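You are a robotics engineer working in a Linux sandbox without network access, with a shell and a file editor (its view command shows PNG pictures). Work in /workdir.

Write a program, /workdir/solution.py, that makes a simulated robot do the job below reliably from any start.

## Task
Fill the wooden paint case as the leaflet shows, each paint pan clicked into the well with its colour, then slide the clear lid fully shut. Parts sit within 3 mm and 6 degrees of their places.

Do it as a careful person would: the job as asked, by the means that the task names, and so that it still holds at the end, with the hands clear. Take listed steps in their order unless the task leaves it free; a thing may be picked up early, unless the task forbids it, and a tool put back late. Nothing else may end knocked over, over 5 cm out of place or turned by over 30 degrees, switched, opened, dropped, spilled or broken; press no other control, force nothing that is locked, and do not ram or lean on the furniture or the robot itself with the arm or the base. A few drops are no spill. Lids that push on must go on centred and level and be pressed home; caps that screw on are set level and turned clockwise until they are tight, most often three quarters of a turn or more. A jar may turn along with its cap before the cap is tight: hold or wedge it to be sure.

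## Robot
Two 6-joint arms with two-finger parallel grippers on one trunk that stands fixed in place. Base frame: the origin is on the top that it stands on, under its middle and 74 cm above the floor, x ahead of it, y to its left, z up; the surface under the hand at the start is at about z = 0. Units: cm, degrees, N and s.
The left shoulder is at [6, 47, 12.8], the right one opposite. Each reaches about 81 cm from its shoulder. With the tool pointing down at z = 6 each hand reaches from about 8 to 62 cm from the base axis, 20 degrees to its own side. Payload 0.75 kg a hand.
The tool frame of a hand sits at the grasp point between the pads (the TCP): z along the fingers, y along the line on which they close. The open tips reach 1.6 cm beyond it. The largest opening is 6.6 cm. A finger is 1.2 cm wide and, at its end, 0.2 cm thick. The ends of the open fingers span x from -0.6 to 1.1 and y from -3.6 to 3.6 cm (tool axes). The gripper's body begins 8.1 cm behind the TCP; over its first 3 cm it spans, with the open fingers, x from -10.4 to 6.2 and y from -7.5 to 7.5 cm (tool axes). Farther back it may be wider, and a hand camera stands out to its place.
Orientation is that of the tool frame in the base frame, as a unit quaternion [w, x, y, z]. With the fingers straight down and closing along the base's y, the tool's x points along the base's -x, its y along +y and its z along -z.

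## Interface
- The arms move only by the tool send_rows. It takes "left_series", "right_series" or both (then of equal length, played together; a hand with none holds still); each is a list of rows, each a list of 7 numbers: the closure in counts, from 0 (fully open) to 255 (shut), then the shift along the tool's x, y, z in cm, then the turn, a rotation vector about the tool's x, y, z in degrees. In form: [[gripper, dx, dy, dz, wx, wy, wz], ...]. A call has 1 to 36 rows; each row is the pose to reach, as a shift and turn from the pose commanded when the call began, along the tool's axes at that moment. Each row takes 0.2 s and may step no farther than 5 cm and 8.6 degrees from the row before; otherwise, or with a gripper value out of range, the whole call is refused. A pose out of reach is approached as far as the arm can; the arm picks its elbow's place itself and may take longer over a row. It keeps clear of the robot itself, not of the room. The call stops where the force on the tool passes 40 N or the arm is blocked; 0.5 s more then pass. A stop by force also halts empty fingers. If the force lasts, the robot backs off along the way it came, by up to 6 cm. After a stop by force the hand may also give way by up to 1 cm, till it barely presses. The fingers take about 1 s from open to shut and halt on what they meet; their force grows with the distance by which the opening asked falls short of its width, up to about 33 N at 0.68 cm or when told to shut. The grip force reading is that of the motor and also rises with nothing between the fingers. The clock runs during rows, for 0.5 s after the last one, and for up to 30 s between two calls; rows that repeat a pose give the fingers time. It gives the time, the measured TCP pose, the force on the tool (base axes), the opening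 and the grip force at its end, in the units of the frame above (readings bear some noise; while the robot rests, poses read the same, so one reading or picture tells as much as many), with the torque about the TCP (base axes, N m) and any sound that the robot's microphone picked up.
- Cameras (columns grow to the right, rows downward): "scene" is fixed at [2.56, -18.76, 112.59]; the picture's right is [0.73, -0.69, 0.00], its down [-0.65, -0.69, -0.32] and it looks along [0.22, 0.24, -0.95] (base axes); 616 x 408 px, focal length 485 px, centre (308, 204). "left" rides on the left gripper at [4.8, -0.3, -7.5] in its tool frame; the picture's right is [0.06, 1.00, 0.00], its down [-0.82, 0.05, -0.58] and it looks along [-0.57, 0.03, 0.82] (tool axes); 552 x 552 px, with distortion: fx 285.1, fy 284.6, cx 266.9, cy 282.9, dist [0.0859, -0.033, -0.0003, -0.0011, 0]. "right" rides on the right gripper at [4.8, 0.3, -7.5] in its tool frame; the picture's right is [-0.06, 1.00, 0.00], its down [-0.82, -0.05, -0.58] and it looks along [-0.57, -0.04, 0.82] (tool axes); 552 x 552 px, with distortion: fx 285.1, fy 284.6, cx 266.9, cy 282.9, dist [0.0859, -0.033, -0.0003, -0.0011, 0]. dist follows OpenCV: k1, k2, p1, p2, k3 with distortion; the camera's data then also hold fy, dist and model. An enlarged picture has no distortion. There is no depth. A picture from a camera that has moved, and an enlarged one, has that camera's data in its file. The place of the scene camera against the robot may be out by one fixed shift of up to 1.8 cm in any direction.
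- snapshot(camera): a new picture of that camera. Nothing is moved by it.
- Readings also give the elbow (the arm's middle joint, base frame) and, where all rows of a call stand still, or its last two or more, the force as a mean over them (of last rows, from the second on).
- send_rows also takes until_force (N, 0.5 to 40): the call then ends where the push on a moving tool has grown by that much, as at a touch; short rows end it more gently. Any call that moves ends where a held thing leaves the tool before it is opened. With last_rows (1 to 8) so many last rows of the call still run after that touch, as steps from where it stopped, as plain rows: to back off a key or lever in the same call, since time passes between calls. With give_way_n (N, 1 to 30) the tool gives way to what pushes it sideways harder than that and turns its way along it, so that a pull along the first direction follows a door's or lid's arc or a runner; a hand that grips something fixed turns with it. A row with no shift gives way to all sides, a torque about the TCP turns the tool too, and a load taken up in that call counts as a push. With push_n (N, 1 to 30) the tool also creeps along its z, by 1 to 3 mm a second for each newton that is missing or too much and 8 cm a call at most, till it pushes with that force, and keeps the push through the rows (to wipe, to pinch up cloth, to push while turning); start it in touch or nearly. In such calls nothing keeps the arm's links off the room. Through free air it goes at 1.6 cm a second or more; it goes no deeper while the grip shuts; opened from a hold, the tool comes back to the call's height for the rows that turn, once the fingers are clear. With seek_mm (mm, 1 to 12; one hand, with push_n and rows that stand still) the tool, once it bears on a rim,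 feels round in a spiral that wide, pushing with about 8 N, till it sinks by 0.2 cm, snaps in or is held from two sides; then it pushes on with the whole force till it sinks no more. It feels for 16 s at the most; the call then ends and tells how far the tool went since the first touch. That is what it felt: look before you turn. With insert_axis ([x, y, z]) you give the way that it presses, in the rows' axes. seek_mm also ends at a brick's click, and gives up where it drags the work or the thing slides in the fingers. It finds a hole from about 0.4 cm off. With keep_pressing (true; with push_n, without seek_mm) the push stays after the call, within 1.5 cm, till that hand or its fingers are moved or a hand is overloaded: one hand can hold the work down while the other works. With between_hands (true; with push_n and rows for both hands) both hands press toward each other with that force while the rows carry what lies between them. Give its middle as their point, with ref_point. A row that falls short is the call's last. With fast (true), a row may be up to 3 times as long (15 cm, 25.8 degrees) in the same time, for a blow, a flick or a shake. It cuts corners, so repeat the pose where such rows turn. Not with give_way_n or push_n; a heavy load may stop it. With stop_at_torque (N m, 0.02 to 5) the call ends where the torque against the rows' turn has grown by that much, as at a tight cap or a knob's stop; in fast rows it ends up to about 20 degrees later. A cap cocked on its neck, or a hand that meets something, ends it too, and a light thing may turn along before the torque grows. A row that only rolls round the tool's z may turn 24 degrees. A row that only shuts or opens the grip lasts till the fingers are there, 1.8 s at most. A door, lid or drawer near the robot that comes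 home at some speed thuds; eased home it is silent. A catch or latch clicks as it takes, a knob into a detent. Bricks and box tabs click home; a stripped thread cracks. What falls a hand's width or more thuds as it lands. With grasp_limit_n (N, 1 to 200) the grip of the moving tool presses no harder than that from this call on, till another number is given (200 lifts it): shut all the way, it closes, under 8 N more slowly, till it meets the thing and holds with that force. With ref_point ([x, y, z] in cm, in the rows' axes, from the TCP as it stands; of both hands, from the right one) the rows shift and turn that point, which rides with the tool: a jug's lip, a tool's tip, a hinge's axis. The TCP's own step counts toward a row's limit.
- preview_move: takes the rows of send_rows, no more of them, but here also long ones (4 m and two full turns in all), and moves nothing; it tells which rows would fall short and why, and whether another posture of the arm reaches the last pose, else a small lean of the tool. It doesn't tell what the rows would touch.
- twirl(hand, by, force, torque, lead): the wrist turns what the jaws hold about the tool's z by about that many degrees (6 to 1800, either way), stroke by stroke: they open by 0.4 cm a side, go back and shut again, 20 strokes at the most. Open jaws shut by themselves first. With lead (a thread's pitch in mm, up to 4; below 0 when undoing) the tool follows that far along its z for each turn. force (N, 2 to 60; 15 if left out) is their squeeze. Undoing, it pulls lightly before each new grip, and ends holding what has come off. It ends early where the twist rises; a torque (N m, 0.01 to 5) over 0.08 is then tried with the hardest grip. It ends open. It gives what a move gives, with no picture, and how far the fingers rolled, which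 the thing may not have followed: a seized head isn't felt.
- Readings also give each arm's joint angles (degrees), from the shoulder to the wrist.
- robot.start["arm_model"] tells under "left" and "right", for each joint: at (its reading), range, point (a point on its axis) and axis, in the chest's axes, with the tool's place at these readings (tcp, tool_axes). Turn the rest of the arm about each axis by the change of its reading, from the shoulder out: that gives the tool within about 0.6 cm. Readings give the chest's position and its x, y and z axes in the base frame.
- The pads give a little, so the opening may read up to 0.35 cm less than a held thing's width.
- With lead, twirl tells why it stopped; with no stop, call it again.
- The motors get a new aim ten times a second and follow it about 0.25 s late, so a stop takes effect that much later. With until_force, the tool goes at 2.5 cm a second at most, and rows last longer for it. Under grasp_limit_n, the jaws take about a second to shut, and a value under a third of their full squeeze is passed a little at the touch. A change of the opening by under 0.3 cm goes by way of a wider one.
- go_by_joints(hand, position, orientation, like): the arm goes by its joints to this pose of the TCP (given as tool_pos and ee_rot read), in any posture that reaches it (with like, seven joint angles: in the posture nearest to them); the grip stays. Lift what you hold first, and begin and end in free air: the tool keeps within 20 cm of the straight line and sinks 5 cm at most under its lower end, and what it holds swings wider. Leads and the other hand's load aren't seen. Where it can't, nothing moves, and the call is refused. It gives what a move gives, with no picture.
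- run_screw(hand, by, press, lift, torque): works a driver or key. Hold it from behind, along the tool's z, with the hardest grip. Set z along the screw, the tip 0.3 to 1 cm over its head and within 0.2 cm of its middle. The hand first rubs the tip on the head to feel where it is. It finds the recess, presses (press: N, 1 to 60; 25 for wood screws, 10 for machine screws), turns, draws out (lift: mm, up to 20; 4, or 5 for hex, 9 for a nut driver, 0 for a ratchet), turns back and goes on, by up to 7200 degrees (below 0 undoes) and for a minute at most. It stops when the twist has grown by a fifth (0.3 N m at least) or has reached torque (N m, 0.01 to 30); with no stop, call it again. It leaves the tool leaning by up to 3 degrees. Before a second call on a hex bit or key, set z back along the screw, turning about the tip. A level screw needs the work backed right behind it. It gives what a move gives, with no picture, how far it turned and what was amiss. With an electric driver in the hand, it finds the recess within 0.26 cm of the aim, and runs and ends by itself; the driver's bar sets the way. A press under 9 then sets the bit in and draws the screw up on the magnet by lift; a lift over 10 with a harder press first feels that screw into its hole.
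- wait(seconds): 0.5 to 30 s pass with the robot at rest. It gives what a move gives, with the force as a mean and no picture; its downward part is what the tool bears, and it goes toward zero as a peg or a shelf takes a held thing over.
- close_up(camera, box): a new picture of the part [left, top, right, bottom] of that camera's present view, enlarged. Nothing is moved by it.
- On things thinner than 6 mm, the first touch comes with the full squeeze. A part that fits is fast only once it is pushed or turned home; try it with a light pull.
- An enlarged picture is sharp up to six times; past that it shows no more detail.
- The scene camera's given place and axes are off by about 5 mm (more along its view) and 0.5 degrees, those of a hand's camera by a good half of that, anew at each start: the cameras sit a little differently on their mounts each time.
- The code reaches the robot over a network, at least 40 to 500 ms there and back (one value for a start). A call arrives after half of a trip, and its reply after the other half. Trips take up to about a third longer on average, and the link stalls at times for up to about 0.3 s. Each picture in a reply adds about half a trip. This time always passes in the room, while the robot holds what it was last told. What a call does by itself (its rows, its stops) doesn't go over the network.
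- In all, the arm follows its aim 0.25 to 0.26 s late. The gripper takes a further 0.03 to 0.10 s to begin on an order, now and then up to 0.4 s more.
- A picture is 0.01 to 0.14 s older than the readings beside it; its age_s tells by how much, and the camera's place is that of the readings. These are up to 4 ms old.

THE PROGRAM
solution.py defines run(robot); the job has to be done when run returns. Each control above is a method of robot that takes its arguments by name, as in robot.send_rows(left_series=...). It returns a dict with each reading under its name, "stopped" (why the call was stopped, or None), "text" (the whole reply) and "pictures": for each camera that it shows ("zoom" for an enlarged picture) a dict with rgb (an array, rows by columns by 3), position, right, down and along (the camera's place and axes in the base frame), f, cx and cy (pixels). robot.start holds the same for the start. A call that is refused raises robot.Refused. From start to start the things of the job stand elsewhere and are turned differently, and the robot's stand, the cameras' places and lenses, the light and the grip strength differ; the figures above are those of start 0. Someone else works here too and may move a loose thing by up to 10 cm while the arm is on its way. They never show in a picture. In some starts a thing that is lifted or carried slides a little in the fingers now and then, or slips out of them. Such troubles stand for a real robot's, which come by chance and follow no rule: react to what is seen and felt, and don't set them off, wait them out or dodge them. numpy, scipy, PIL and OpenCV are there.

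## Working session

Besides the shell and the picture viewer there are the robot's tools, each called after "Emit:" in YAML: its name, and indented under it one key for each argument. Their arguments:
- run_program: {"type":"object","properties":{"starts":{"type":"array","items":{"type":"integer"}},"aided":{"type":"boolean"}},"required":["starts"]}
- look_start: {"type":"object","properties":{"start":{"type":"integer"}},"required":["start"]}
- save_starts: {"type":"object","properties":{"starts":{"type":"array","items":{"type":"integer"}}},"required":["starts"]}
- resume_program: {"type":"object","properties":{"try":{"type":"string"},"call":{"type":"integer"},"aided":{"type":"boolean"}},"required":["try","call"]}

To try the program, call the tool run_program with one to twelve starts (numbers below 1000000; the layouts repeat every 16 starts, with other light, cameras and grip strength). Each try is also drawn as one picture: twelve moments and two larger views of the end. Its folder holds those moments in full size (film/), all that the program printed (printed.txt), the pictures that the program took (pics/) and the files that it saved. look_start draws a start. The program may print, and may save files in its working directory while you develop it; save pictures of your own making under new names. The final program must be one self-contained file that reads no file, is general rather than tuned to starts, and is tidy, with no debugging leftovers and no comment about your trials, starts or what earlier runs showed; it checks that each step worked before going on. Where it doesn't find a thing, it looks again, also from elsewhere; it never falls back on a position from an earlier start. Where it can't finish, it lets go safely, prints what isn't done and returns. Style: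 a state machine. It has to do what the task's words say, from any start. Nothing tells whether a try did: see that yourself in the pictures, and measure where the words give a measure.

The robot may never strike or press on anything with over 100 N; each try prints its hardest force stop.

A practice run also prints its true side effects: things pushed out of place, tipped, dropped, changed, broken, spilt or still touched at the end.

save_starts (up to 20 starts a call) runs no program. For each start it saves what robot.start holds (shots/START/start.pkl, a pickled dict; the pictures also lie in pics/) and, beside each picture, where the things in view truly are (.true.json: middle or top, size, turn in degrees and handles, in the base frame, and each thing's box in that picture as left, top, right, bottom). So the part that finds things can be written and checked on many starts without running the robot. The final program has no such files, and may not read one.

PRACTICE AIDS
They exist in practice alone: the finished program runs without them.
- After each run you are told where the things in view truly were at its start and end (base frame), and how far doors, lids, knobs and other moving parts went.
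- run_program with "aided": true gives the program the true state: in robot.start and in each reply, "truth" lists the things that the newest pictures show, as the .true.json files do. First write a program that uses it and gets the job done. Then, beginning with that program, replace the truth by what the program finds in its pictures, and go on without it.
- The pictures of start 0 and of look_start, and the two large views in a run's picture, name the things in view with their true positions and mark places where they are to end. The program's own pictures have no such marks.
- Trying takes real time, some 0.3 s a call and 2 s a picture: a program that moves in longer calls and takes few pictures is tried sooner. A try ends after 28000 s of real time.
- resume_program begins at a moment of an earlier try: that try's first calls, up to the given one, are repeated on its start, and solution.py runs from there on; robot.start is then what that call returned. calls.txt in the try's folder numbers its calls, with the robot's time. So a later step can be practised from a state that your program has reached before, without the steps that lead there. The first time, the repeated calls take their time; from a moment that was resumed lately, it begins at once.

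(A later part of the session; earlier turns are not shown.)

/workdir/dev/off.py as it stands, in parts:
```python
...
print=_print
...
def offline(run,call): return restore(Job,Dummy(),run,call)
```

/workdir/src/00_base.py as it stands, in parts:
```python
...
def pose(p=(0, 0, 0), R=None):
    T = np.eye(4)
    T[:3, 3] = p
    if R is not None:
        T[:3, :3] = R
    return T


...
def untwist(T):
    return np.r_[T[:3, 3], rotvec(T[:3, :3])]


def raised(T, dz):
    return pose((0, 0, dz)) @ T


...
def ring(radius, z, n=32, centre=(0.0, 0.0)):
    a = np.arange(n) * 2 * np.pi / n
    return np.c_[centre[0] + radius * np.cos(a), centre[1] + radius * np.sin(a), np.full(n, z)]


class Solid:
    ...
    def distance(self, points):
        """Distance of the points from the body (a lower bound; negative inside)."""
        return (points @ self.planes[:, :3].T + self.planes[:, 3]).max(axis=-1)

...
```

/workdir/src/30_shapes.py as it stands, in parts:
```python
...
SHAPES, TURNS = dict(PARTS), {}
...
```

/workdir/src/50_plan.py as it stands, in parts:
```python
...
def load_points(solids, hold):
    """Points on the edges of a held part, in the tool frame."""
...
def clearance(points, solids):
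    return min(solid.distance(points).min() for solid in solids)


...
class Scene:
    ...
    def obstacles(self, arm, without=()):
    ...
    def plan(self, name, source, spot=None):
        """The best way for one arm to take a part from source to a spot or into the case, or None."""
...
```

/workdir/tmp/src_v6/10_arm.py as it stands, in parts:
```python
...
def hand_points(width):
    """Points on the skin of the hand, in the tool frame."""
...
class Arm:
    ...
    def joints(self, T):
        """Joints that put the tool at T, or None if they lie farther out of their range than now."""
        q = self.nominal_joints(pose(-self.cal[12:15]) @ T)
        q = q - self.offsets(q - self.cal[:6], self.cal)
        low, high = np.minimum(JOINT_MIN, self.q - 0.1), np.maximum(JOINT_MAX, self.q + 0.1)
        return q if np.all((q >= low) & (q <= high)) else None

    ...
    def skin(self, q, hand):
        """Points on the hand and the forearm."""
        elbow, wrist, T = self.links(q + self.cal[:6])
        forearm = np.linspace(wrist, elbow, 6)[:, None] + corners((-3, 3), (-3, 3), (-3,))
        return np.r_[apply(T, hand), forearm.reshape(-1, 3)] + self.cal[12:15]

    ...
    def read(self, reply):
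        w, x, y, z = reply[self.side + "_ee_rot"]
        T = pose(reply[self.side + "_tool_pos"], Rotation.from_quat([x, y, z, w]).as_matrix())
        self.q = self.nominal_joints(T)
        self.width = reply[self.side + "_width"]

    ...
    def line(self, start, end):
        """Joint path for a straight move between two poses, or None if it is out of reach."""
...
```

```bash
cd /workdir && cat src/60_job.py
```

```text
# ---------------------------------------------------------------------------------------------
# The job
# ---------------------------------------------------------------------------------------------

# Where the hands look from: distance and bearing (toward the middle) from the shoulder, height,
# pitch and roll.
OVERVIEW = [(40, 50, 30, 8, 0), (40, 18, 30, 5, 0), (22, 25, 25, 0, 0), (22, 75, 25, 0, 0), (36, 82, 28, 0, 0)]
FURTHER_VIEWS = [(r, bearing, z, pitch, roll) for r, z, pitch, roll in
                 ((34, 22, 0, 90), (46, 20, 12, 0), (34, 22, 0, -90), (24, 16, -10, 0))
                 for bearing in (95, 65, 35, 5) if r < 40 or bearing < 90]
# Views of the case for the calibration: distance short of it, height, pitch and roll.
CASE_VIEWS = [(0, 13, 0, -140), (0, 13, 0, -65), (2, 11, 25, 0), (0, 11, 0, 0), (0, 13, 0, 70),
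              (0, 15, 0, 140), (8, 19, 0, 0)]
IN_HAND = [0.3, 0.3, 0.2, 3, 3, 3]
# Where a part is aimed, from the middle of its place, each time that it has stopped on the rim.
ASIDES = [(0, 0), (0, 0), (0.1, 0), (-0.1, 0), (0, 0.1), (0, -0.1), (0, 0)]
MOST_TROUBLES, MOST_DETOURS, MOST_STEPS = 8, 6, 500


class Job:
    """The state machine.  Each state is a method that gives the next state."""

    def __init__(self, robot):
        self.robot = robot
        self.arms = [Arm(robot, side) for side in ("left", "right")]
        self.scene = Scene(self.arms)
        self.views = []
        self.troubles, self.detours = Counter(), Counter()
        self.touched, self.unpressed, self.unchecked = set(), set(), set()
        self.name = "case"    # what is being worked on
        self.arm = None       # the working arm
        self.plan = None
        self.hold = None      # pose of the held part in the tool frame
        self.seat = None      # the pose in the case that the part is being brought to
        self.goal = None      # the same in the base frame

    def run(self, state):
        for step in itertools.count():
            log('STATE', state.__name__, self.name); checkpoint(self, state.__name__)  #dev
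            try:
                state = state()
            except (Trouble, self.robot.Refused) as trouble:
                print(f"Trouble: {trouble}.")
                self.troubles[self.name] += 1
                if isinstance(trouble, Missing):
                    self.scene.loose.pop(self.name, None)
                state = self.recover if self.troubles[self.name] <= MOST_TROUBLES else self.give_up
            if state is None:
                return
            if step == MOST_STEPS:
                state = self.give_up

    # Moving and looking

    def travel(self, arm, goal, without=()):
        """Go to a pose by a clear way, with the part in hand if there is one."""
        hand, hold = hand_points(arm.width), self.hold if arm is self.arm else None
        if hold is not None:
            hand = np.r_[hand, load_points(SHAPES[self.name].solids, hold)]
        path = self.scene.route(arm, goal, hand, self.scene.obstacles(arm, without), hold)
        if not arm.follow(path, 3.4 if hold is None else 2.4):
            raise Trouble(f"the {arm.side} arm was stopped on its way")

    def withdraw(self, arm):
        """Let go, take the fingers straight up and only then open them wide."""
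        if arm.closure == 255:
            arm.grip(min(arm.width + 0.7, WIDEST))
        arm.lift(8 - apply(arm.tool, TIPS)[:, 2].min())
        if arm.closure:
            arm.grip(WIDEST)

    def use(self, arm):
        """Make this the working arm, with the other one out of its way."""
        if self.arm not in (None, arm):
            self.park(self.arm)
        self.arm = arm

    def park(self, arm):
        self.travel(arm, tool_down(arm.shoulder * (1, 1, 0) + (22, 0, 24)))

    def look_from(self, arm, radius, bearing, height, pitch, roll):
        """A view from a place given by distance and bearing from the shoulder, if the arm gets there."""
        heading = -arm.sign * bearing
        place = arm.shoulder * (1, 1, 0) + turn(z=heading) @ (radius, 0, height)
        self.use(arm)
        try:
            self.travel(arm, tool_down(place, heading, pitch) @ flat(0, 0, roll))
        except Trouble:
            log('no view', arm.side, radius, bearing, height, pitch, roll)  #dev
            return None
        return arm.look()

    def views_of(self, place, arms):
        """Views of a place, first from near by and then of the whole table."""
        arms = sorted(arms, key=lambda arm: norm(place - arm.shoulder) - 12 * (arm is self.arm))
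        for arm in arms:
            distance, bearing = norm((place - arm.shoulder)[:2]), -arm.sign * arm.heading(place)
            for height, roll in ((17, 0), (13, 90), (13, -90)) if distance < 70 else ():
                radius = np.clip(distance - 2, 20, 55)
                yield self.look_from(arm, radius, bearing, height, max(0, 1.6 * (radius - 47)), roll)
        for places in (OVERVIEW, FURTHER_VIEWS):
            for arm in arms:
                for place in places:
                    yield self.look_from(arm, *place)

    def held_solids(self, view):
        solids = [] if self.hold is None else SHAPES[self.name].solids
        return [solid.at(view.tool @ self.hold) for solid in solids]

    def see_case(self, view):
        """The case as this view shows it, or None.  Keeps the scene up to date."""
        fit = spot_case(view, self.scene.filled, self.scene.case, covers=self.held_solids(view))
        log('case', fit and (untwist(inv(self.scene.case) @ fit.pose), round(fit.score, 2), fit.count))  #dev
        if fit:
            self.scene.case = levelled(fit.pose)
        return fit and fit.pose

    def aim_at_seat(self, view):
        """Set the goal from this view of the case.  Tells whether the case is where it was."""
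        expected, case = self.scene.case, self.see_case(view)
        if case is not None:
            self.goal = case @ self.seat
        return case is not None and shifted(case, expected) < 1.0

    def see_held(self, view):
        """Measure how the part sits in the fingers, where it may have slid or swung."""
        if not self.holds_something():
            raise Trouble(f"the {self.name} has slipped out of the fingers")
        pads, fits = view.tool @ pose(PAD), []
        for swing in (0, 12, -12, 24, -24):
            guess = view.tool @ swung(PAD, swing) @ self.hold
            fits.append(view.fit(SHAPES[self.name].edges, guess, IN_HAND, 12, frame=pads))
            if fits[-1].score > 0.75:
                break
        fit = max(fits, key=lambda fit: fit.score)
        log('held', untwist(inv(pads) @ fit.pose @ inv(self.hold) @ pose(PAD)), round(fit.score, 2), fit.count, len(fits))  #dev
        if fit.score < 0.55:
            raise Trouble(f"the {self.name} is not in the fingers as it was")
        self.hold = inv(view.tool) @ fit.pose

    def holds_something(self):
        return self.arm.closure == 255 and self.arm.width > 0.1

    # Getting to know the arms and the table

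    def wake(self):
        for arm in self.arms:
            arm.sync()
            arm.grip(WIDEST)
        for arm in self.arms:
            self.park(arm)
            arm.balance = white_balance(self.robot.snapshot(camera=arm.side)["pictures"][arm.side]["rgb"])
        return self.find_case

    def find_case(self):
        for place in OVERVIEW + FURTHER_VIEWS:
            for arm in self.arms:
                view = self.look_from(arm, *place)
                fit = view and spot_case(view, (), loose=True)
                if fit:
                    self.scene.case = levelled(fit.pose)
                    return self.calibrate
        raise Trouble("the case is not to be seen")

    def calibrate(self):
        sightings, self.views = [], []
        for arm in sorted(self.arms, key=lambda arm: arm is not self.arm):
            out = self.scene.case[:3, 3] - arm.shoulder
            distance, bearing = norm(out[:2]), -arm.sign * arm.heading(self.scene.case[:3, 3])
            views = []
            for short, height, pitch, roll in CASE_VIEWS:
                radius = min(distance - short, 60)
                lean = max(pitch, 1.6 * (radius - 50) + height - 12, 2 * (distance - radius - 10))
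                views.append(self.look_from(arm, radius, bearing, height, min(lean, 35), roll))
            views += [self.look_from(arm, *place) for place in OVERVIEW]
            for view in filter(None, views):
                fit = spot_case(view, (), loose=True)
                if fit:
                    sightings.append(sighting(view, fit, view.q, [0.015] * 3 + [0.08] * 3))
                self.views.append(view)
            for view in self.views[-2:]:
                sightings += finger_sighting(view)
        case, agreed = calibrate(self.arms, sightings, self.scene.case)
        for arm in self.arms:
            votes = [vote for vote, seen in zip(agreed, sightings) if seen.arm is arm]
            if sum(votes) < max(6, 0.75 * len(votes)):
                raise Trouble("the views of the case do not agree")
        self.scene.case = case
        log('case', untwist(self.scene.case), *(arm.cal for arm in self.arms))  #dev
        return self.survey

    def survey(self):
        scene = self.scene
        for view in self.views:
            view.place()
        leaflet = spot_leaflet(self.views)
        if leaflet is not None:
            scene.fixtures.append(LEAFLET.at(leaflet))
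        carton = spot_carton(self.views, scene.covers())
        if carton is not None:
            scene.fixtures.append(CARTON.at(carton).grown(0.7))
        log('leaflet', leaflet is not None and untwist(leaflet), 'carton', carton is not None and untwist(carton))  #dev
        high = [view for view in self.views if view.eye[2] > 25]
        for name in PARTS:
            fits = []
            for fit in filter(None, (spot(view, name, scene.covers()) for view in high)):
                fits.append(fit)
                if fit.count > 150 and fit.score > 0.93:
                    break
            if fits:
                scene.loose[name] = levelled(max(fits, key=lambda fit: fit.count * fit.score ** 4).pose)
            log(name, len(fits), fits and untwist(scene.loose[name])[[0, 1, 5]])  #dev
        self.views = []
        return self.choose

    # Fetching a part

    def choose(self):
        scene = self.scene
        for arm in self.arms:
            if arm.has_heard("pop"):
                self.unpressed = scene.filled & set(WELLS)
            arm.heard.clear()
        if self.unpressed and "lid" not in scene.filled:
            self.name = min(self.unpressed)
            return self.revisit
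        if self.unchecked:
            return self.inspect
        todo = [name for name in PARTS if name not in scene.filled]
        if not todo:
            return self.finish
        self.name = next((shape for shape in POSTURES[todo[0]] if shape in scene.loose), todo[0])
        return self.approach if self.name in scene.loose else self.search

    def search(self):
        """Look for a part.  One that the fingers have touched may have fallen over."""
        scene, name = self.scene, self.name
        for view in filter(None, self.views_of(self.arm.tool[:3, 3], self.arms)):
            case = self.see_case(view)
            shape, place = locate(view, POSTURES[name] if name in self.touched else [name], scene)
            if shape is None:
                continue
            log('found', shape, untwist(place)); tr(self, name, False)  #dev
            if (shape == name and case is not None and apart(place, case @ PARTS[name].seat) < 0.3
                    and seated(view, case, name)):
                self.put_in()
            else:
                scene.loose[shape] = place
            return self.choose
        raise Trouble(f"the {name} is not to be seen")

    def approach(self):
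        name = self.name
        self.plan = plan = self.scene.next_move(name, self.detours[name] < MOST_DETOURS)
        if plan is None:
            raise Missing(f"no hand can take the {name} to its place")
        log('plan', plan.thing, plan.arm.side, round(plan.cost, 2), untwist(plan.source @ inv(plan.hold))[:3], 'pitch', plan.pitch, 'width', plan.width, plan.opening, 'spot', plan.spot is not None and untwist(plan.spot))  #dev
        self.detours[name] += plan.spot is not None
        self.hover()
        return self.take_case if plan.thing == "case" else self.grasp

    def hover(self):
        """Bring the opened fingers over what the plan has them take."""
        plan = self.plan
        self.use(plan.arm)
        plan.arm.closure = closure_for(plan.opening)
        self.travel(plan.arm, raised(plan.source @ inv(plan.hold), HOVER))

    def close_on(self, goal, what):
        """Come down to the goal and shut the fingers."""
        arm, width = self.arm, self.plan.width
        arm.glide(raised(goal, 2.0), 1.5)
        arm.settle(raised(goal, 2.0), PAD, (0.2, 0.2, 0.6, 2, 2, 2))
        arm.glide(raised(goal, 0.5), 0.7)
        if arm.lower(goal, PAD) > 0.35:
            raise Trouble(f"the fingers do not get down round the {what}")
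        arm.grip(0)
        log('grasped', arm.miss(goal, PAD), arm.width)  #dev
        centred = norm(arm.miss(goal, PAD)[:2]) < 0.6
        if not (centred and self.holds_something() and width - 0.45 < arm.width < width + 0.3):
            raise Missing(f"the fingers did not close on the {what}")

    def grasp(self):
        arm, name, plan = self.arm, self.name, self.plan
        askew = plan.source[2, 3] > 0
        covers = [] if name == "lid" else case_solids(self.scene.case)
        fit = arm.look().fit(SHAPES[name].edges, plan.source, ASKEW if askew else LEVEL, 14, covers)
        log('part', untwist(inv(plan.source) @ fit.pose), round(fit.score, 2), fit.count)  #dev
        if fit.score < (0.45 if name in TURNS else 0.6):
            raise Missing(f"the {name} is no longer where it was seen")
        source = righted(name, fit.pose) if askew else levelled(fit.pose)
        goal = source @ inv(plan.hold)
        self.touched.add(name)
        self.close_on(goal, name)
        self.hold = inv(arm.tool) @ source
        self.hold[1, 3] = plan.hold[1, 3]
        del self.scene.loose[name]
        if self.in_grooves():
            return self.shut_lid
        if not arm.lift(max(1.5, CASE_TOP + 1 - source[2, 3])):
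            raise Trouble(f"the {name} was not lifted")
        if plan.thing != name:
            self.name, self.hold = plan.thing, self.hold @ TURNS[name][1]
        if plan.spot is not None:
            return self.set_down
        return self.carry_lid if name == "lid" else self.carry

    def bring_over(self, target, height):
        """Carry the held part to above the target, turned as suits the arm.  Gives that turn of it."""
        arm, scene = self.arm, self.scene
        places = [target @ spin for spin in spins_of(self.name)]
        cost, place = scene.best_stance(arm, self.hold, places, self.plan.width + 0.5,
                                        scene.obstacles(arm, [self.name]))
        if cost == math.inf:
            raise Trouble(f"the {self.name} cannot be put in its place as it is held")
        self.travel(arm, raised(place @ inv(self.hold), height))
        return inv(target) @ place

    def release(self):
        self.hold = None
        self.arm.grip(self.plan.width + 0.7, self.arm.aim)

    def set_down(self):
        arm = self.arm
        place = self.plan.spot @ self.bring_over(self.plan.spot, HOVER)
        with suppress(Trouble):
            self.see_held(arm.look())
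        goal = place @ inv(self.hold)
        arm.glide(raised(goal, 0.8), 1.0)
        arm.lower(raised(goal, -0.15), self.hold[:3, 3], 3.0)
        self.scene.loose[self.name] = levelled(arm.tool @ self.hold)
        self.release()
        self.withdraw(arm)
        tr(self, self.name)  #dev
        return self.choose

    # Moving the case, where it does not suit a part as it stands

    def take_case(self):
        scene, plan = self.scene, self.plan
        if self.see_case(self.arm.look()) is None or shifted(scene.case, plan.source) > 1.5:
            return self.regain_case
        self.close_on(scene.case @ inv(plan.hold), "wall of the case")
        return self.drag_case

    def drag_case(self):
        arm, plan = self.arm, self.plan
        path = [arm.joints(T) for T in tow_path(plan.source, plan.spot, plan.hold)[1:]]
        self.unchecked |= self.scene.filled
        if not arm.follow(path, 0.6):
            raise Trouble("the case does not slide")
        self.scene.case = plan.spot
        tr(self, 'lid')  #dev
        arm.grip(plan.opening)
        self.withdraw(arm)
        return self.regain_case

    def regain_case(self):
        arms = self.arms if self.hold is None else [self.arm]
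        for view in filter(None, self.views_of(self.scene.case[:3, 3], arms)):
            if self.see_case(view) is not None:
                return self.choose if self.hold is None else self.carry_lid if self.name == "lid" else self.carry
        raise Trouble("the case is not to be seen")

    # Putting a part in the case

    def carry(self):
        seat = PARTS[self.name].seat
        self.seat = seat @ self.bring_over(self.scene.case @ seat, 4.3)
        view = self.arm.look()
        self.see_held(view)
        return self.insert if self.aim_at_seat(view) else self.regain_case

    def insert(self):
        """Lower the part into its place.  Where it stops on the rim, lift it and try a little aside."""
        arm, name = self.arm, self.name
        for attempt, aside in enumerate(ASIDES):
            arm.glide(raised(self.goal @ inv(self.hold), 1.4), 1.2)
            view, expected = arm.look(), self.goal
            self.see_held(view)
            self.aim_at_seat(view)
            if apart(self.goal, expected) > 1:
                raise Trouble("the case has moved")
            goal, point = self.goal @ flat(*aside) @ inv(self.hold), self.hold[:3, 3]
            goal = raised(goal, max(0, TRAY_TOP - apply(self.seat @ inv(self.hold), TIPS)[:, 2].min()))
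            arm.settle(raised(goal, 1.2), point, (0.25, 0.25, 0.35, 1.5, 1.5, 1.5))
            arm.lower(raised(goal, 0.9), point)
            arm.plunge(raised(goal, TRAY_TOP - WELL_FLOOR), point, 0.3)
            left = arm.lower(goal, point)
            log('left', attempt, left, arm.miss(goal, point))  #dev
            if left < (0.3 if name in WELLS else min(0.18 + 0.02 * attempt, 0.3)) and self.holds_something():
                self.release()
                self.put_in()
                return self.press if name in WELLS else self.check
        raise Trouble(f"the {name} does not go down into its place")

    def put_in(self):
        """Note that the part is in its place, and what is still to be done about that."""
        self.scene.filled.add(self.name)
        self.unchecked.add(self.name)
        self.unpressed |= {self.name} & set(WELLS)

    def revisit(self):
        """Go back to a pan that may not be clicked in."""
        scene = self.scene
        self.plan = scene.plan(self.name, scene.case @ PARTS[self.name].seat)
        if self.plan is None:
            raise Trouble(f"no hand can press the {self.name} home")
        self.seat = inv(scene.case) @ self.plan.source
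        self.hover()
        return self.press if self.aim_at_seat(self.arm.look()) else self.regain_case

    def press(self):
        """Push a pan home with the fingertips, harder and harder till it has clicked."""
        arm = self.arm
        goal = self.goal @ inv(self.plan.hold)
        goal = raised(goal, self.goal[2, 3] + PAINT_LEVEL - apply(goal, (0.35, 0, FINGERTIP))[2])
        arm.glide(raised(goal, 1.2), 1.2)
        arm.grip(0.4)
        arm.glide(raised(goal, 0.2), 0.5)
        for force in (6, 10, 15, 20):
            arm.drive([arm.bear((0, 0, -force), PAD)] * 2)
            log('pressed', arm.miss(goal, PAD), arm.load(), arm.heard)  #dev
            if force >= 10 and arm.has_heard("snap"):
                break
        arm.glide(raised(goal, 1.0), 1.0)
        self.unpressed.discard(self.name)
        return self.check

    def check(self):
        """A look at the part from where the hand is.  Before the lid goes on, all are checked anew."""
        self.withdraw(self.arm)
        view = self.arm.look()
        case = self.see_case(view)
        tr(self, self.name)  #dev
        if case is not None and seated(view, case, self.name):
            self.unchecked.discard(self.name)
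        if len(self.scene.filled) == len(PARTS) - 1:
            self.unchecked = set(self.scene.filled)
        return self.choose

    def inspect(self):
        """Look at the whole case from above, with the other hand too if a part seems astray."""
        scene, seen = self.scene, False
        points = apply(scene.case, corners((-10, -3, 3, 10), (-7, 0, 7), (TRAY_TOP,)))
        for arm in (self.arm, self.helper):
            self.use(arm)
            goal = cheapest(scene.viewpoints(arm, points, self.helper.solids(self.helper.q)))
            if goal is None:
                continue
            self.travel(arm, goal)
            view = arm.look()
            case = self.see_case(view)
            if case is not None:
                seen = True
                self.unchecked = {name for name in self.unchecked if not seated(view, case, name)}
            if not self.unchecked:
                return self.choose
        if not seen:
            return self.regain_case
        astray = [name for name in PARTS if name in self.unchecked]
        scene.filled -= self.unchecked
        self.unchecked, self.name = set(), astray[0]
        raise Missing(f"the {self.name} does not sit in its place")

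    # The lid

    @property
    def helper(self):
        return self.scene.other(self.arm)

    def in_grooves(self):
        """Whether the hand has the lid, with its nose under the lips of the case."""
        if self.name != "lid" or self.hold is None:
            return False
        nose = apply(inv(self.scene.case) @ self.arm.tool @ self.hold, LID_NOSE)
        return nose[0] < LIPS_END and abs(nose[1]) < 1 and abs(nose[2] - GROOVE_FLOOR) < 0.5

    def watch(self):
        """Have the other hand look at the case and the lid.  Gives the lid's nose in the case's frame."""
        arm, view = self.arm, self.helper.look()
        covers = [HAND_BLOCK.at(arm.tool)]
        case = spot_case(view, self.scene.filled, self.scene.case, covers=covers)
        guesses = [arm.tool @ self.hold @ swung((KNOB_X, 0, 0), swing) for swing in (0, 2, -2, 4)]
        lid = max((view.fit(lid_edges, guess, [0.5, 0.5, 0.4, 1.5, 2.5, 1.5], 14, covers) for guess in guesses),
                  key=lambda fit: fit.score)
        log('watch case', case and (untwist(inv(self.scene.case) @ case.pose), round(case.score, 2), case.count), 'lid', untwist(inv(arm.tool @ self.hold) @ lid.pose), round(lid.score, 2), lid.count)  #dev
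        if case is None or lid.score < 0.55 or not self.holds_something():
            raise Trouble("the case and the lid are not seen where they should be")
        self.scene.case = levelled(case.pose)
        against = inv(case.pose) @ lid.pose
        self.hold = inv(arm.tool) @ self.scene.case @ against
        log('   nose', apply(against, LID_NOSE), 'knob', apply(against, (10, 0, 0)), rotvec(against[:3, :3])); tr(self, 'lid')  #dev
        return apply(against, LID_NOSE)

    def lid_goal(self, depth, nose=0.0, tail=0.0):
        """The tool pose at which the lid is that far in, with its nose and tail that much too high."""
        slope = math.degrees((nose - tail) / 21)
        return self.scene.case @ LID_ENTRY @ flat(-depth, 0, z=nose) @ swung(LID_NOSE, slope) @ inv(self.hold)

    def carry_lid(self):
        arm, scene = self.arm, self.scene
        self.see_held(arm.look())
        if scene.run_in_cost(arm, self.hold) == math.inf:
            raise Trouble("the lid cannot be slid in as it is held")
        watchpoints = sorted(scene.watchpoints(arm, self.hold), key=lambda option: option[0])[:4]
        self.travel(arm, self.lid_goal(-1.5, 2.2, 2.2))
        self.see_held(arm.look())
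        self.travel(self.helper, watchpoints[self.troubles["lid"] % len(watchpoints)][1])
        return self.lay_lid

    def lay_lid(self):
        """Lay the lid's nose on the ledge in front of the grooves."""
        arm, expected = self.arm, self.scene.case
        self.watch()
        if shifted(self.scene.case, expected) > 1.5:
            self.park(self.helper)
            return self.carry_lid
        arm.glide(self.lid_goal(0, 0.9, 1.2), 1.0)
        for _ in range(3):
            self.watch()
            goal, nose = self.lid_goal(0, 0.8, 1.1), apply(self.hold, LID_NOSE)
            if norm(arm.miss(goal, nose)[:2]) < 0.2:
                break
            arm.settle(goal, nose, (0.12, 0.12, 0.25, 1.0, 1.0, 0.7))
        for sink, gap in ((0.2, 0.12), (0.45, 0.12), (0.7, 0.25)):
            arm.glide(self.lid_goal(0, -sink, 0.3), 0.4)
            x, y, z = self.watch()
            if x < 11.4 and abs(y) < 0.35 and -0.35 < z - GROOVE_FLOOR < gap:
                return self.enter_lid
        raise Trouble("the lid's nose does not lie on the ledge")

    def enter_lid(self):
        for depth, sink in ((3.0, 0.1), (7.5, 0.0)):
            self.arm.glide(self.lid_goal(depth, -sink, sink), 0.5)
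            if self.watch()[0] > LIPS_END + 3.3 - depth or not self.in_grooves():
                raise Trouble("the lid does not run in its grooves")
        return self.shut_lid

    def shut_lid(self):
        """Push the lid home with the fingers loose round its knob, so that it cannot jam."""
        arm = self.arm
        arm.grip(2.3)
        self.park(self.helper)
        near, home, back = (self.lid_goal(depth, 0.3, 0.3) for depth in (19.5, 22.5, 21.5))
        if (inv(self.scene.case) @ arm.tool @ self.hold)[0, 3] > 3:
            arm.glide(near, 1.0)
        arm.glide(home, 0.3)
        tr(self, 'lid')  #dev
        arm.glide(back, 0.5)
        self.hold = None
        self.put_in()
        self.withdraw(arm)
        return self.choose

    # Troubles and endings

    def recover(self):
        """Get clear; then try again with the part as it is held, or begin afresh with it."""
        for arm in self.arms:
            arm.sync()
        if self.name == "case":
            return self.wake
        arm, scene = self.arm, self.scene
        if self.plan is not None:
            scene.failures[self.plan.thing, self.plan.arm.side, self.plan.pitch] += 1
        if self.hold is None or not self.holds_something():
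            self.hold = self.plan = None
            self.withdraw(arm)
            return self.choose
        if self.in_grooves():
            arm.glide(self.lid_goal(-0.3, 0.1, 0.2), 0.6)
        arm.lift(max(0.5, CASE_TOP + 1.5 - (arm.tool @ self.hold)[2, 3]), 1.0)
        self.park(self.helper)
        if self.troubles[self.name] % 2 and self.plan.spot is None:
            return self.regain_case if self.name == "lid" else self.carry
        return self.put_aside

    def put_aside(self):
        scene, name = self.scene, self.name
        if name == "lid":
            self.unchecked |= scene.filled
        for spot in scene.free_spots(name, self.arm.tool @ self.hold):
            if scene.placing_cost(name, self.arm, self.hold, self.plan.width, spot) < 2:
                self.plan = self.plan._replace(spot=spot)
                return self.set_down
        raise Trouble(f"there is no free spot for the {name}")

    def give_up(self):
        with suppress(Trouble, self.robot.Refused):
            if self.hold is not None and self.holds_something() and not self.in_grooves():
                self.put_aside()()
        return self.finish if self.hold is None else self.lay_down

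    def lay_down(self):
        """Take what is still in the hand straight down till it rests on something."""
        arm = self.arm
        with suppress(Trouble, self.robot.Refused):
            for _ in range(int((arm.tool @ self.hold)[2, 3] / 0.6) + 1):
                if not (self.holds_something() and arm.glide(raised(arm.tool, -0.6), 0.5)) or arm.load() > 5:
                    break
        return self.finish

    def finish(self):
        self.hold = None
        for arm in self.arms:
            with suppress(Trouble, self.robot.Refused):
                self.withdraw(arm)
                self.park(arm)
        todo = [name for name in PARTS if name not in self.scene.filled - self.unpressed - self.unchecked]
        print("Not in place: " + ", ".join(todo) + "." if todo else "The case is filled and its lid is shut.")
        return None


def run(robot):
    job = Job(robot)
    job.run(job.wake)
```

```bash
cd /workdir && cat src/00_base.py src/10_arm.py
```

```text
"""Fill the paint case as its leaflet shows and slide the lid shut.

Both arms first calibrate themselves by looking at the case, whose shape is known.  Every part is
then located, in the hand and in the case, by fitting its edges to the pictures of a hand camera.
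Units are cm, degrees, N and s; a pose is a 4 x 4 matrix.
"""
import copy
import itertools
import math
from collections import Counter, namedtuple
from contextlib import suppress
from functools import lru_cache

import cv2
import numpy as np
from scipy.optimize import least_squares
from scipy.spatial import ConvexHull
from scipy.spatial.transform import Rotation


class Trouble(Exception):
    """A step did not work; the state machine decides how to go on."""


class Missing(Trouble):
    """A part is not where it was taken to be."""


# ---------------------------------------------------------------------------------------------
# Poses and solids
# ---------------------------------------------------------------------------------------------

inv = np.linalg.inv
norm = np.linalg.norm
UP = np.array([0.0, 0.0, 1.0])


def turn(x=0.0, y=0.0, z=0.0):
    """Rotation matrix of a rotation vector."""
    return cv2.Rodrigues(np.radians([x, y, z]))[0]


def rotvec(R):
    return np.degrees(Rotation.from_matrix(R).as_rotvec())


def pose(p=(0, 0, 0), R=None):
    T = np.eye(4)
    T[:3, 3] = p
    if R is not None:
        T[:3, :3] = R
    return T


def flat(x, y, yaw=0.0, z=0.0):
    """Pose of something that lies level."""
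    return pose((x, y, z), turn(z=yaw))


def twist(v):
    """Pose from a shift and a rotation vector."""
    return pose(v[:3], turn(*v[3:]))


def untwist(T):
    return np.r_[T[:3, 3], rotvec(T[:3, :3])]


def raised(T, dz):
    return pose((0, 0, dz)) @ T


def swung(point, angle):
    """A turn about the y axis through a point."""
    return pose(point, turn(y=angle)) @ pose(np.negative(point))


def apply(T, points):
    return np.asarray(points, float) @ T[:3, :3].T + T[:3, 3]


def yaw_of(T):
    return math.degrees(math.atan2(T[1, 0], T[0, 0]))


def tilt_of(T):
    return math.degrees(math.acos(np.clip(T[2, 2], -1, 1)))


def levelled(T, z=0.0):
    return flat(T[0, 3], T[1, 3], yaw_of(T), z)


def wrap(angle, period=360.0):
    return (angle + period / 2) % period - period / 2


def apart(A, B):
    """Horizontal distance between two poses."""
    return norm(A[:2, 3] - B[:2, 3])


def shifted(A, B):
    """How far a point 10 cm from the origin can be apart between two level poses."""
    return apart(A, B) + 10 * math.radians(abs(wrap(yaw_of(A) - yaw_of(B))))


def tool_down(p, yaw=0.0, pitch=0.0):
    """Tool pose with the fingers down, leaning by pitch toward the heading yaw."""
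    return pose(p, turn(z=yaw) @ turn(y=-pitch) @ np.diag([-1.0, 1.0, -1.0]))


def corners(xs, ys, zs):
    return np.array(list(itertools.product(xs, ys, zs)), float)


def ring(radius, z, n=32, centre=(0.0, 0.0)):
    a = np.arange(n) * 2 * np.pi / n
    return np.c_[centre[0] + radius * np.cos(a), centre[1] + radius * np.sin(a), np.full(n, z)]


class Solid:
    """A convex body, kept as its faces' planes."""

    def __init__(self, points, planes=None):
        self.points = np.asarray(points, float)
        if planes is None:
            planes = np.unique(ConvexHull(self.points).equations.round(6), axis=0)
        self.planes = planes

    def at(self, T):
        return Solid(apply(T, self.points), self.planes @ inv(T))

    def grown(self, margin):
        return Solid(self.points, self.planes - (0, 0, 0, margin))

    def distance(self, points):
        """Distance of the points from the body (a lower bound; negative inside)."""
        return (points @ self.planes[:, :3].T + self.planes[:, 3]).max(axis=-1)

    def hides(self, points, eye, margin):
        """Which points the body, grown by margin, hides from the eye."""
        start = points @ self.planes[:, :3].T + self.planes[:, 3] - margin
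        end = self.planes[:, :3] @ eye + self.planes[:, 3] - margin
        cross = start / (start - end + 1e-12)
        enter = np.where(start > 0, cross, 0).max(axis=1)
        leave = np.where(end > 0, cross, 1).min(axis=1)
        return ~((start > 0) & (end > 0)).any(axis=1) & (enter < leave)


def box(xs, ys, zs):
    return Solid(corners(xs, ys, zs))


def post(radius, bottom, top):
    return Solid(np.r_[ring(radius, bottom, 12), ring(radius, top, 12)])


# ---------------------------------------------------------------------------------------------
# Arms
# ---------------------------------------------------------------------------------------------

UPPER_ARM, FOREARM, HAND, ELBOW_KINK = 30.594, 30.0, 19.97, 11.31
LINK_TO_TOOL = np.array([[0.0, 0.0, 1.0], [0.0, 1.0, 0.0], [-1.0, 0.0, 0.0]])
JOINT_MIN = np.array([-165, -98, 33, -110, 15, -165])
JOINT_MAX = np.array([165, 64, 173, 110, 120, 165])
WIDEST = 6.6
FINGERTIP = 1.6
TIPS = corners((-0.15, 0.9), (0,), (FINGERTIP,))
STIFFNESS = np.array([75.0, 460.0, 395.0, 18.0, 65.0, 18.0])  # N cm for each degree of lag

# Calibration: joint offsets, camera on its mount, shift of the base, sag under the arm's weight.
CAL_SIGMA = np.r_[[0.8] * 3, [3.0] * 3, [0.3] * 3, [0.3] * 3, 0.6, 0.3, 0.3, [0.3] * 3]


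def closure_for(width):
    return int(round(255 * np.clip(1 - width / WIDEST, 0, 1)))


def finger_solids(width):
    """The two fingers in the tool frame: a wedge and a knuckle each."""
    solids = []
    for s in (1, -1):
        y = s * width / 2
        wedge = np.r_[corners((-0.15, 0.9), (y, y + s * 0.2), (FINGERTIP,)),
                      corners((-1.3, 2.9), (y, y + s * 2.2), (-5.0,))]
        solids += [Solid(wedge), box((-3.5, 3.55), (y, y + s * 2.3), (-8.1, -5.3))]
    return solids


def hand_points(width):
    """Points on the skin of the hand, in the tool frame."""
    points = []
    for h in (0, 0.5, 1, 1.6, 2.3, 3.2, 4.5, 6.6, 8.5):
        ys = np.array([width / 2, width / 2 + min(0.2 + 0.3 * h, 2.3)])
        points.append(corners((-0.6 - 0.2 * h, 0.2, 0.9 + 0.33 * h), np.r_[ys, -ys], (FINGERTIP - h,)))
    points.append(corners(np.linspace(-4, 6.2, 4), np.linspace(-7.5, 7.5, 6), (-8.1, -11.1)))
    points.append(corners((-7, -10.4), (-4, 0, 4), (-8.1, -11.1)))
    points.append(corners((-13.5, -9, -4, 4), (-4, 0, 4), (-11.5, -15, -19)))
    return np.concatenate(points)


HAND_BLOCK = Solid(hand_points(WIDEST))


class Arm:
    """One arm: its calibrated kinematics, its hand camera and moves that allow for friction."""

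    def __init__(self, robot, side):
        self.robot, self.side = robot, side
        self.sign = 1 if side == "left" else -1
        self.shoulder = np.add(robot.start["chest position"],
                               robot.start["arm_model"][side]["point"][1])
        self.cal = np.zeros(len(CAL_SIGMA))
        self.balance = np.ones(3)
        self.closure = 0
        self.heard = []
        self.read(robot.start)
        self.mount = inv(self.nominal(self.q)) @ camera_pose(robot.start["pictures"][side])
        self.aim = self.q.copy()
        self.last_view = View(self, robot.start["pictures"][side])

    # Kinematics.  Joint vectors are in terms of the readings; poses are true ones.

    def links(self, q):
        waist = turn(z=q[0])
        elbow = self.shoulder + waist @ turn(y=q[1] + ELBOW_KINK)[:, 2] * UPPER_ARM
        forearm = waist @ turn(y=q[1] + q[2] - 90)
        wrist = elbow + forearm[:, 0] * FOREARM
        R = forearm @ turn(x=q[3]) @ turn(y=q[4]) @ turn(x=q[5]) @ LINK_TO_TOOL
        return elbow, wrist, pose(wrist + HAND * R[:, 2], R)

    def nominal(self, q):
        return self.links(q)[2]

    def nominal_joints(self, T):
        """The joints for a pose as it is read; the arm is stretched if the pose lies too far."""
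        w = T[:3, 3] - HAND * T[:3, 2] - self.shoulder
        r, d = math.hypot(w[0], w[1]), np.clip(norm(w), 3, UPPER_ARM + FOREARM - 1e-6)
        waist = math.degrees(math.atan2(w[1], w[0]))
        inner = math.acos((UPPER_ARM ** 2 + FOREARM ** 2 - d * d) / (2 * UPPER_ARM * FOREARM))
        rise = math.acos((UPPER_ARM ** 2 + d * d - FOREARM ** 2) / (2 * UPPER_ARM * d))
        elbow = 180 + ELBOW_KINK - math.degrees(inner)
        shoulder = 90 - ELBOW_KINK - math.degrees(math.atan2(w[2], r) + rise)
        M = (turn(z=waist) @ turn(y=shoulder + elbow - 90)).T @ T[:3, :3] @ LINK_TO_TOOL.T
        wrist = math.atan2(M[1, 0], -M[2, 0]), math.acos(np.clip(M[0, 0], -1, 1)), \
            math.atan2(M[0, 1], M[0, 2])
        return np.r_[waist, shoulder, elbow, np.degrees(wrist)]

    @staticmethod
    def levers(q):
        """How much of the arm's weight bears on shoulder, elbow and wrist (0 to 1)."""
        wrist = math.cos(math.radians(q[1] + q[2] + q[4] - 90))
        elbow = 0.8 * math.cos(math.radians(q[1] + q[2] - 90)) + 0.2 * wrist
        shoulder = 0.55 * math.sin(math.radians(q[1] + ELBOW_KINK)) + 0.45 * elbow
        return np.array([shoulder, elbow, wrist])

    def offsets(self, q, cal):
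        offsets = cal[:6].copy()
        offsets[[1, 2, 4]] += cal[15:18] * self.levers(q)
        return offsets

    def forward(self, q, cal=None):
        cal = self.cal if cal is None else cal
        return pose(cal[12:15]) @ self.nominal(q + self.offsets(q, cal))

    def camera(self, q, cal=None):
        cal = self.cal if cal is None else cal
        return self.forward(q, cal) @ self.mount @ twist(cal[6:12])

    def joints(self, T):
        """Joints that put the tool at T, or None if they lie farther out of their range than now."""
        q = self.nominal_joints(pose(-self.cal[12:15]) @ T)
        q = q - self.offsets(q - self.cal[:6], self.cal)
        low, high = np.minimum(JOINT_MIN, self.q - 0.1), np.maximum(JOINT_MAX, self.q + 0.1)
        return q if np.all((q >= low) & (q <= high)) else None

    @property
    def tool(self):
        return self.forward(self.q)

    def heading(self, p):
        """Direction of a point as seen from the shoulder."""
        return math.degrees(math.atan2(p[1] - self.shoulder[1], p[0] - self.shoulder[0]))

    def skin(self, q, hand):
        """Points on the hand and the forearm."""
        elbow, wrist, T = self.links(q + self.cal[:6])
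        forearm = np.linspace(wrist, elbow, 6)[:, None] + corners((-3, 3), (-3, 3), (-3,))
        return np.r_[apply(T, hand), forearm.reshape(-1, 3)] + self.cal[12:15]

    def solids(self, q):
        """The hand and the forearm as bodies."""
        elbow, wrist, _ = self.links(q + self.cal[:6])
        forearm = np.array([wrist, elbow])[:, None] + corners(*[(-3, 3)] * 3) + self.cal[12:15]
        return [HAND_BLOCK.at(self.forward(q)), Solid(forearm.reshape(-1, 3))]

    # Motion

    def read(self, reply):
        w, x, y, z = reply[self.side + "_ee_rot"]
        T = pose(reply[self.side + "_tool_pos"], Rotation.from_quat([x, y, z, w]).as_matrix())
        self.q = self.nominal_joints(T)
        self.width = reply[self.side + "_width"]

    def sync(self):
        """Command the present pose outright, so that the commanded pose is known."""
        T = self.nominal(self.rest())
        x, y, z, w = Rotation.from_matrix(T[:3, :3]).as_quat().tolist()
        try:
            self.read(self.robot.go_by_joints(hand=self.side, position=T[:3, 3].tolist(),
                                              orientation=[w, x, y, z]))
            self.aim = self.nominal_joints(T)
        except self.robot.Refused:
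            self.aim = self.q.copy()

    def drag(self, q, way):
        """How far the aim has to lead the joints for them to move the given way (+1, 0, -1)."""
        load = max(self.levers(q)[0], 0.1)
        sag = np.array([0, 1.4 * load + 0.07, 0.4, 0, 0.05, 0])
        friction = np.array([0.08, 0.35 + 0.55 * load, 0.35, 0.12, 0.1, 0.15])
        return way * friction - sag

    def send(self, aims, closure=None):
        """Send one row for each aim, then one for a new closure.  Tells whether all of them ran."""
        back = inv(self.nominal(self.aim))
        rows = [[self.closure, *untwist(back @ self.nominal(a)).tolist()] for a in aims]
        if closure is not None:
            self.closure = closure
            rows.append([closure, *rows[-1][1:]])
        reply = self.robot.send_rows(**{self.side + "_series": rows})
        self.read(reply)
        self.heard += [line for line in reply["text"].splitlines() if line.startswith("heard")]
        if reply["stopped"] or "out of reach" in reply["text"]:
            self.aim = self.q.copy()
            return False
        self.aim = np.array(aims[-1])
        return True

    def drive(self, aims):
        """Send any number of aims, in as many calls as the rows' limits need."""
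        chain, last = [], self.aim
        for aim in aims:
            step = untwist(inv(self.nominal(last)) @ self.nominal(aim))
            n = math.ceil(max(norm(step[:3]) / 4.5, norm(step[3:]) / 7.5, 0.01))
            chain += list(np.linspace(last, aim, n + 1)[1:])
            last = aim
        while chain:
            back = inv(self.nominal(self.aim))
            n = 1
            while n < min(36, len(chain)) and norm(untwist(back @ self.nominal(chain[n]))[3:]) < 140:
                n += 1
            if not self.send(chain[:n]):
                return False
            chain = chain[n:]
        return True

    def follow(self, path, speed=3.2):
        """Move along a path of joint vectors, at speed cm a row."""
        path = np.array([self.q, *path])
        poses = [self.nominal(q) for q in path]
        steps = [untwist(inv(a) @ b) for a, b in zip(poses, poses[1:])]
        clock = np.cumsum([0] + [max(norm(s[:3]) / speed, norm(s[3:]) / min(2.2 * speed, 6.5), 1e-6)
                                 for s in steps])
        rows = math.ceil(clock[-1]) + 1
        ticks = np.cumsum([0.5] + [1.0] * (rows - 2) + [0.5])
        way, last, aims = np.zeros(6), self.q, []
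        for t in ticks / ticks[-1] * clock[-1]:
            q = np.array([np.interp(t, clock, column) for column in path.T])
            way = np.where(np.abs(q - last) > 0.02, np.sign(q - last), way)
            aims.append(q + self.drag(q, way))
            last = q
        return self.drive(aims)

    def line(self, start, end):
        """Joint path for a straight move between two poses, or None if it is out of reach."""
        step = untwist(inv(start) @ end)
        n = math.ceil(max(norm(step[:3]), norm(step[3:]) / 4, 1))
        path = [self.joints(start @ twist(step * k / n)) for k in range(1, n + 1)]
        if any(q is None for q in path) or np.abs(np.diff(path, axis=0)).max(initial=0) > 45:
            return None
        return path

    def glide(self, goal, speed=2.0):
        """Move straight to the goal."""
        path = self.line(self.tool, goal) or [self.joints(goal)]
        if path[-1] is None or np.abs(path[0] - self.q).max() > 45:
            raise Trouble(f"the {self.side} hand cannot reach where it has to go")
        return self.follow(path, speed)

    def lift(self, by, speed=1.5):
        """Go straight up by that much, or as far as the arm reaches."""
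        paths = (self.line(self.tool, raised(self.tool, dz)) for dz in np.arange(by, 0, -0.5))
        path = next(filter(None, paths), None)
        return path is None or self.follow(path, speed)

    def rest(self):
        """The aim at which no joint creeps."""
        return self.q + self.drag(self.q, 0)

    def slopes(self, point):
        """How a point that rides with the tool shifts, and the tool turns, for a degree of each joint."""
        T = self.tool
        moved = [self.forward(self.q + d) for d in 0.1 * np.eye(6)]
        return np.array([np.r_[apply(M, point) - apply(T, point), rotvec(M[:3, :3] @ T[:3, :3].T)]
                         for M in moved]).T / 0.1

    def miss(self, goal, point):
        """How far such a point, and the tool's turn, are from where they would be at the goal."""
        T = self.tool
        return np.r_[apply(T, point) - apply(goal, point), rotvec(T[:3, :3] @ goal[:3, :3].T)]

    def led(self, change):
        """The aim at which the joints make a small change and the others stay."""
        way = np.sign(change)
        lead = way * np.maximum(way * (self.aim - self.q), way * self.drag(self.q, 0.7 * way))
        return np.where(np.abs(change) > 0.02, self.q + change + lead, self.rest())

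    def settle(self, goal, point, tolerance, tries=6, from_above=False):
        """Bring a point that rides with the tool to where it is when the tool is at goal.

        tolerance holds the shifts and turns allowed, in base axes.  The large joints stick and
        slip, so the wrist does as much as it can.  With from_above the point is only lined up,
        so that the shoulder alone will bring it down on its goal.
        """
        for _ in range(tries):
            error, slopes = self.miss(goal, point), self.slopes(point)
            if from_above:
                fall = slopes[:, 1] / slopes[2, 1]
                error, slopes = error - fall * error[2], slopes - np.outer(fall, slopes[2])
                log('   line', error, round(self.miss(goal, point)[2], 2))  #dev
            error, slopes = error / tolerance, slopes / np.array(tolerance)[:, None]
            if np.abs(error).max() < 1:
                break
            for joints in ([4], [3], [5], [3, 4], [3, 4, 5], [1, 3, 4, 5], [0, 1, 3, 4, 5], list(range(6))):
                change = np.zeros(6)
                change[joints] = np.linalg.lstsq(slopes[:, joints], -error, rcond=1e-3)[0]
                if np.abs(error + slopes @ change).max() < 0.7:
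                    break
            if not self.drive([self.led(change)]):
                break

    def load(self):
        """The downward force that the shoulder's lag stands for."""
        lag = (self.aim - self.q - self.drag(self.q, 1))[1]
        return lag * STIFFNESS[1] / norm(self.tool[:2, 3] - self.shoulder[:2])

    def plunge(self, goal, point, beyond):
        """Line the point up over the goal, and take it through there in one move of the shoulder."""
        self.settle(goal, point, (0.05, 0.05, 1, 2, 2, 0.6), 8, from_above=True)
        change, aim = np.zeros(6), self.aim.copy()
        change[1] = -(self.miss(goal, point)[2] + beyond) / self.slopes(point)[2, 1]
        aim[1] = self.led(change)[1]
        self.drive([aim])

    def lower(self, goal, point, force=6.0):
        """Go down to the goal in small steps by the shoulder, while the wrist steers the point.

        Ends early where the tool bears on something.  Gives the height that is left.
        """
        weights, joints = 1 / np.array([0.05, 0.05, 0.05, 2.0, 2.0, 0.7]), [0, 1, 3, 4, 5]
        for _ in range(12):
            error = self.miss(goal, point)
            log('   lower', error, round(self.load(), 1))  #dev
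            if error[2] < 0.1 or self.load() > force:
                break
            error[2] = min(error[2], 0.3)
            change = np.zeros(6)
            slopes = self.slopes(point)[:, joints] * weights[:, None]
            change[joints] = np.linalg.lstsq(slopes, -error * weights, rcond=1e-3)[0]
            if not self.drive([self.led(change)]):
                break
        return self.miss(goal, point)[2]

    def bear(self, force, point):
        """The aim at which a point that touches something pushes on it with the force (base axes)."""
        torque = np.degrees(self.slopes(point)[:3].T @ force)
        lag = torque / STIFFNESS
        return self.q + lag + self.drag(self.q, np.clip(lag / 0.3, -1, 1) * (1, 1, 0, 0, 0, 0))

    def grip(self, width, aim=None):
        """Open or shut the fingers to a width."""
        self.send([self.rest() if aim is None else aim], closure_for(width))

    def has_heard(self, sound):
        return any(sound in line for line in self.heard)

    def look(self):
        picture = self.robot.snapshot(camera=self.side)["pictures"][self.side]
        self.last_view = View(self, picture)
        return self.last_view
```

```bash
cd /workdir && cat dev/off.py && cat tmp/t10.py && source dev/sh.sh && show 028_start50 296 312 | cut -c1-220 | head -80; grep -n "MAST\|ARM_BASE" src/30_shapes.py
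```

```text
exec(open('/workdir/dev/lib.py').read())
exec(open('/workdir/dev/spy.py').read())
def log(*a): pass
print=_print
class Dummy:
    start=None
    class Refused(Exception): pass
def offline(run,call): return restore(Job,Dummy(),run,call)
exec(open('/workdir/dev/off.py').read())
import os
for d in sorted(glob.glob('/workdir/runs/02[028]_*')+glob.glob('/workdir/runs/018_*')):
    run=os.path.basename(d)
    if not os.path.exists(d+'/check.pkl'): continue
    C=pickle.load(open(d+'/check.pkl','rb'))
    for c in [c for c in C if C[c]['state']=='approach' and C[c]['job']['name']=='brush'][:1]:
        job,_=offline(run,c); t=time.time()
        p=job.scene.next_move('brush',True)
        if not p or p.spot is not None or p.cost>1.5 or time.time()-t>2: print(run,c,untwist(job.scene.case)[[0,1,5]].round(),p and (p.thing,p.arm.side,float(round(p.cost,2)),p.pitch,p.spot is not None and untwist(p.spot)[[0,1,5]].round()),round(time.time()-t,1))
424/296 case (array([-0.02, -0.04, -0.01,  0.02, -0.04,  0.  ]), np.float64(0.92), 54)
432/299 case None
432/299    locate eraser [0.0] [ -1.02  -7.05  -0.03  -0.03  -0.04 173.05] 0.68 50
432/299 found eraser [ -1.02  -7.05   0.     0.     0.   173.05]
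432/299    truth eraser [-20.52  41.98   0.8 ] yaw 80.0 tilt 0 [0.0, 1.5] case [34.2, 9.1, 2.2] 95.0 0
432/299 STATE choose eraser
432/299 STATE approach eraser
432/299 plan eraser right 5.41 [-1.1  -7.69  2.37] pitch -24 width 4.2 6.2 spot [ 20.  -4.   0.   0.   0. 135.]
440/300 STATE grasp eraser
440/301 part [ 0.09 -0.08 -0.08  0.   -0.    2.1 ] 0.97 58
443/303    lower [-0.12  0.01  0.55  0.1  -0.08  0.26] 0.5
444/304    lower [ 0.06  0.04  0.2  -0.21  0.04 -0.22] -0.8
445/305    lower [ 0.05  0.07  0.06 -0.22  0.05 -0.21] -0.2
447/306 grasped [ 0.01  0.06  0.   -0.29  0.17 -0.35] 4.08
449/307 STATE set_down eraser
Trouble: there is no clear way for the right hand.
449/307 STATE recover eraser
454/311 STATE put_aside eraser
454/311 STATE set_down eraser
Trouble: there is no clear way for the right hand.
454/311 STATE recover eraser
170:ARM_BASE = [post(8.0, 0, 17)]
171:MAST = [post(5.3, 0, 5), post(3.6, 5, 10), post(2.0, 10, 110)]
```

```bash
cd /workdir && cat > tmp/t11.py <<'E'
exec(open('/workdir/dev/off.py').read())
job,_=offline('028_start50',307)
arm=job.arm; sc=job.scene
print(arm.side, arm.q, untwist(arm.tool), job.plan.spot)
hand=np.r_[hand_points(arm.width), load_points(SHAPES[job.name].solids, job.hold)]
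solids=sc.obstacles(arm)
print([ (i,round(s.distance(arm.skin(arm.q,hand)).min(),2), s.points.mean(0).round(1)) for i,s in enumerate(solids) if s.distance(arm.skin(arm.q,hand)).min()<4])
for dz in range(0,20,2):
    q=arm.joints(raised(arm.tool,dz))
    print(dz, q if q is None else (q.round(), clearance(arm.skin(q,hand),solids)))
for step in ring(5,0,8):
    l=arm.line(arm.tool,pose(step)@arm.tool)
    print(step.round(), l and min(clearance(arm.skin(q,hand),solids) for q in l))
E
python3 tmp/t11.py
```

```text
right [ 103.33    1.89  121.95  -11.52   36.49 -151.89] [  -1.11   -7.89    7.5  -119.63 -109.62  -24.62] [[-0.71 -0.71  0.   20.  ]
 [ 0.71 -0.71  0.   -4.  ]
 [ 0.    0.    1.    0.  ]
 [ 0.    0.    0.    1.  ]]
[(0, np.float64(0.27), array([-0. , -0. ,  2.5])), (1, np.float64(1.9), array([-0. ,  0. ,  7.5])), (2, np.float64(2.63), array([-0.,  0., 60.]))]
0 (array([ 103.,    2.,  122.,  -12.,   36., -152.]), np.float64(0.2651465796332477))
2 (array([ 103.,   -0.,  120.,  -10.,   40., -153.]), np.float64(1.080801355161527))
4 (array([ 103.,   -2.,  118.,  -10.,   44., -154.]), np.float64(1.8973356957367198))
6 (array([ 103.,   -4.,  116.,   -9.,   48., -155.]), np.float64(1.895477152701016))
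8 (array([ 103.,   -5.,  113.,   -8.,   52., -156.]), np.float64(2.0732940243910036))
10 (array([ 103.,   -6.,  110.,   -8.,   56., -157.]), np.float64(2.616164350492607))
12 (array([ 103.,   -7.,  107.,   -7.,   60., -158.]), np.float64(2.6130178277504026))
14 (array([ 103.,   -7.,  104.,   -7.,   63., -158.]), np.float64(2.6096572860170646))
16 (array([ 103.,   -8.,  100.,   -7.,   67., -159.]), np.float64(2.6061353639173337))
18 (array([ 103.,   -8.,   97.,   -7.,   71., -160.]), np.float64(2.6025014817152563))
[5. 0. 0.] -0.13365439658418143
[4. 4. 0.] -1.819094459250262
[0. 5. 0.] -2.5844633199010714
[-4.  4.  0.] -0.9180410782101802
[-5.  0.  0.] 0.24122346410420548
[-4. -4.  0.] 0.950553699661203
[-0. -5.  0.] 1.062948861414296
[ 4. -4.  0.] 0.6743682043300661
```

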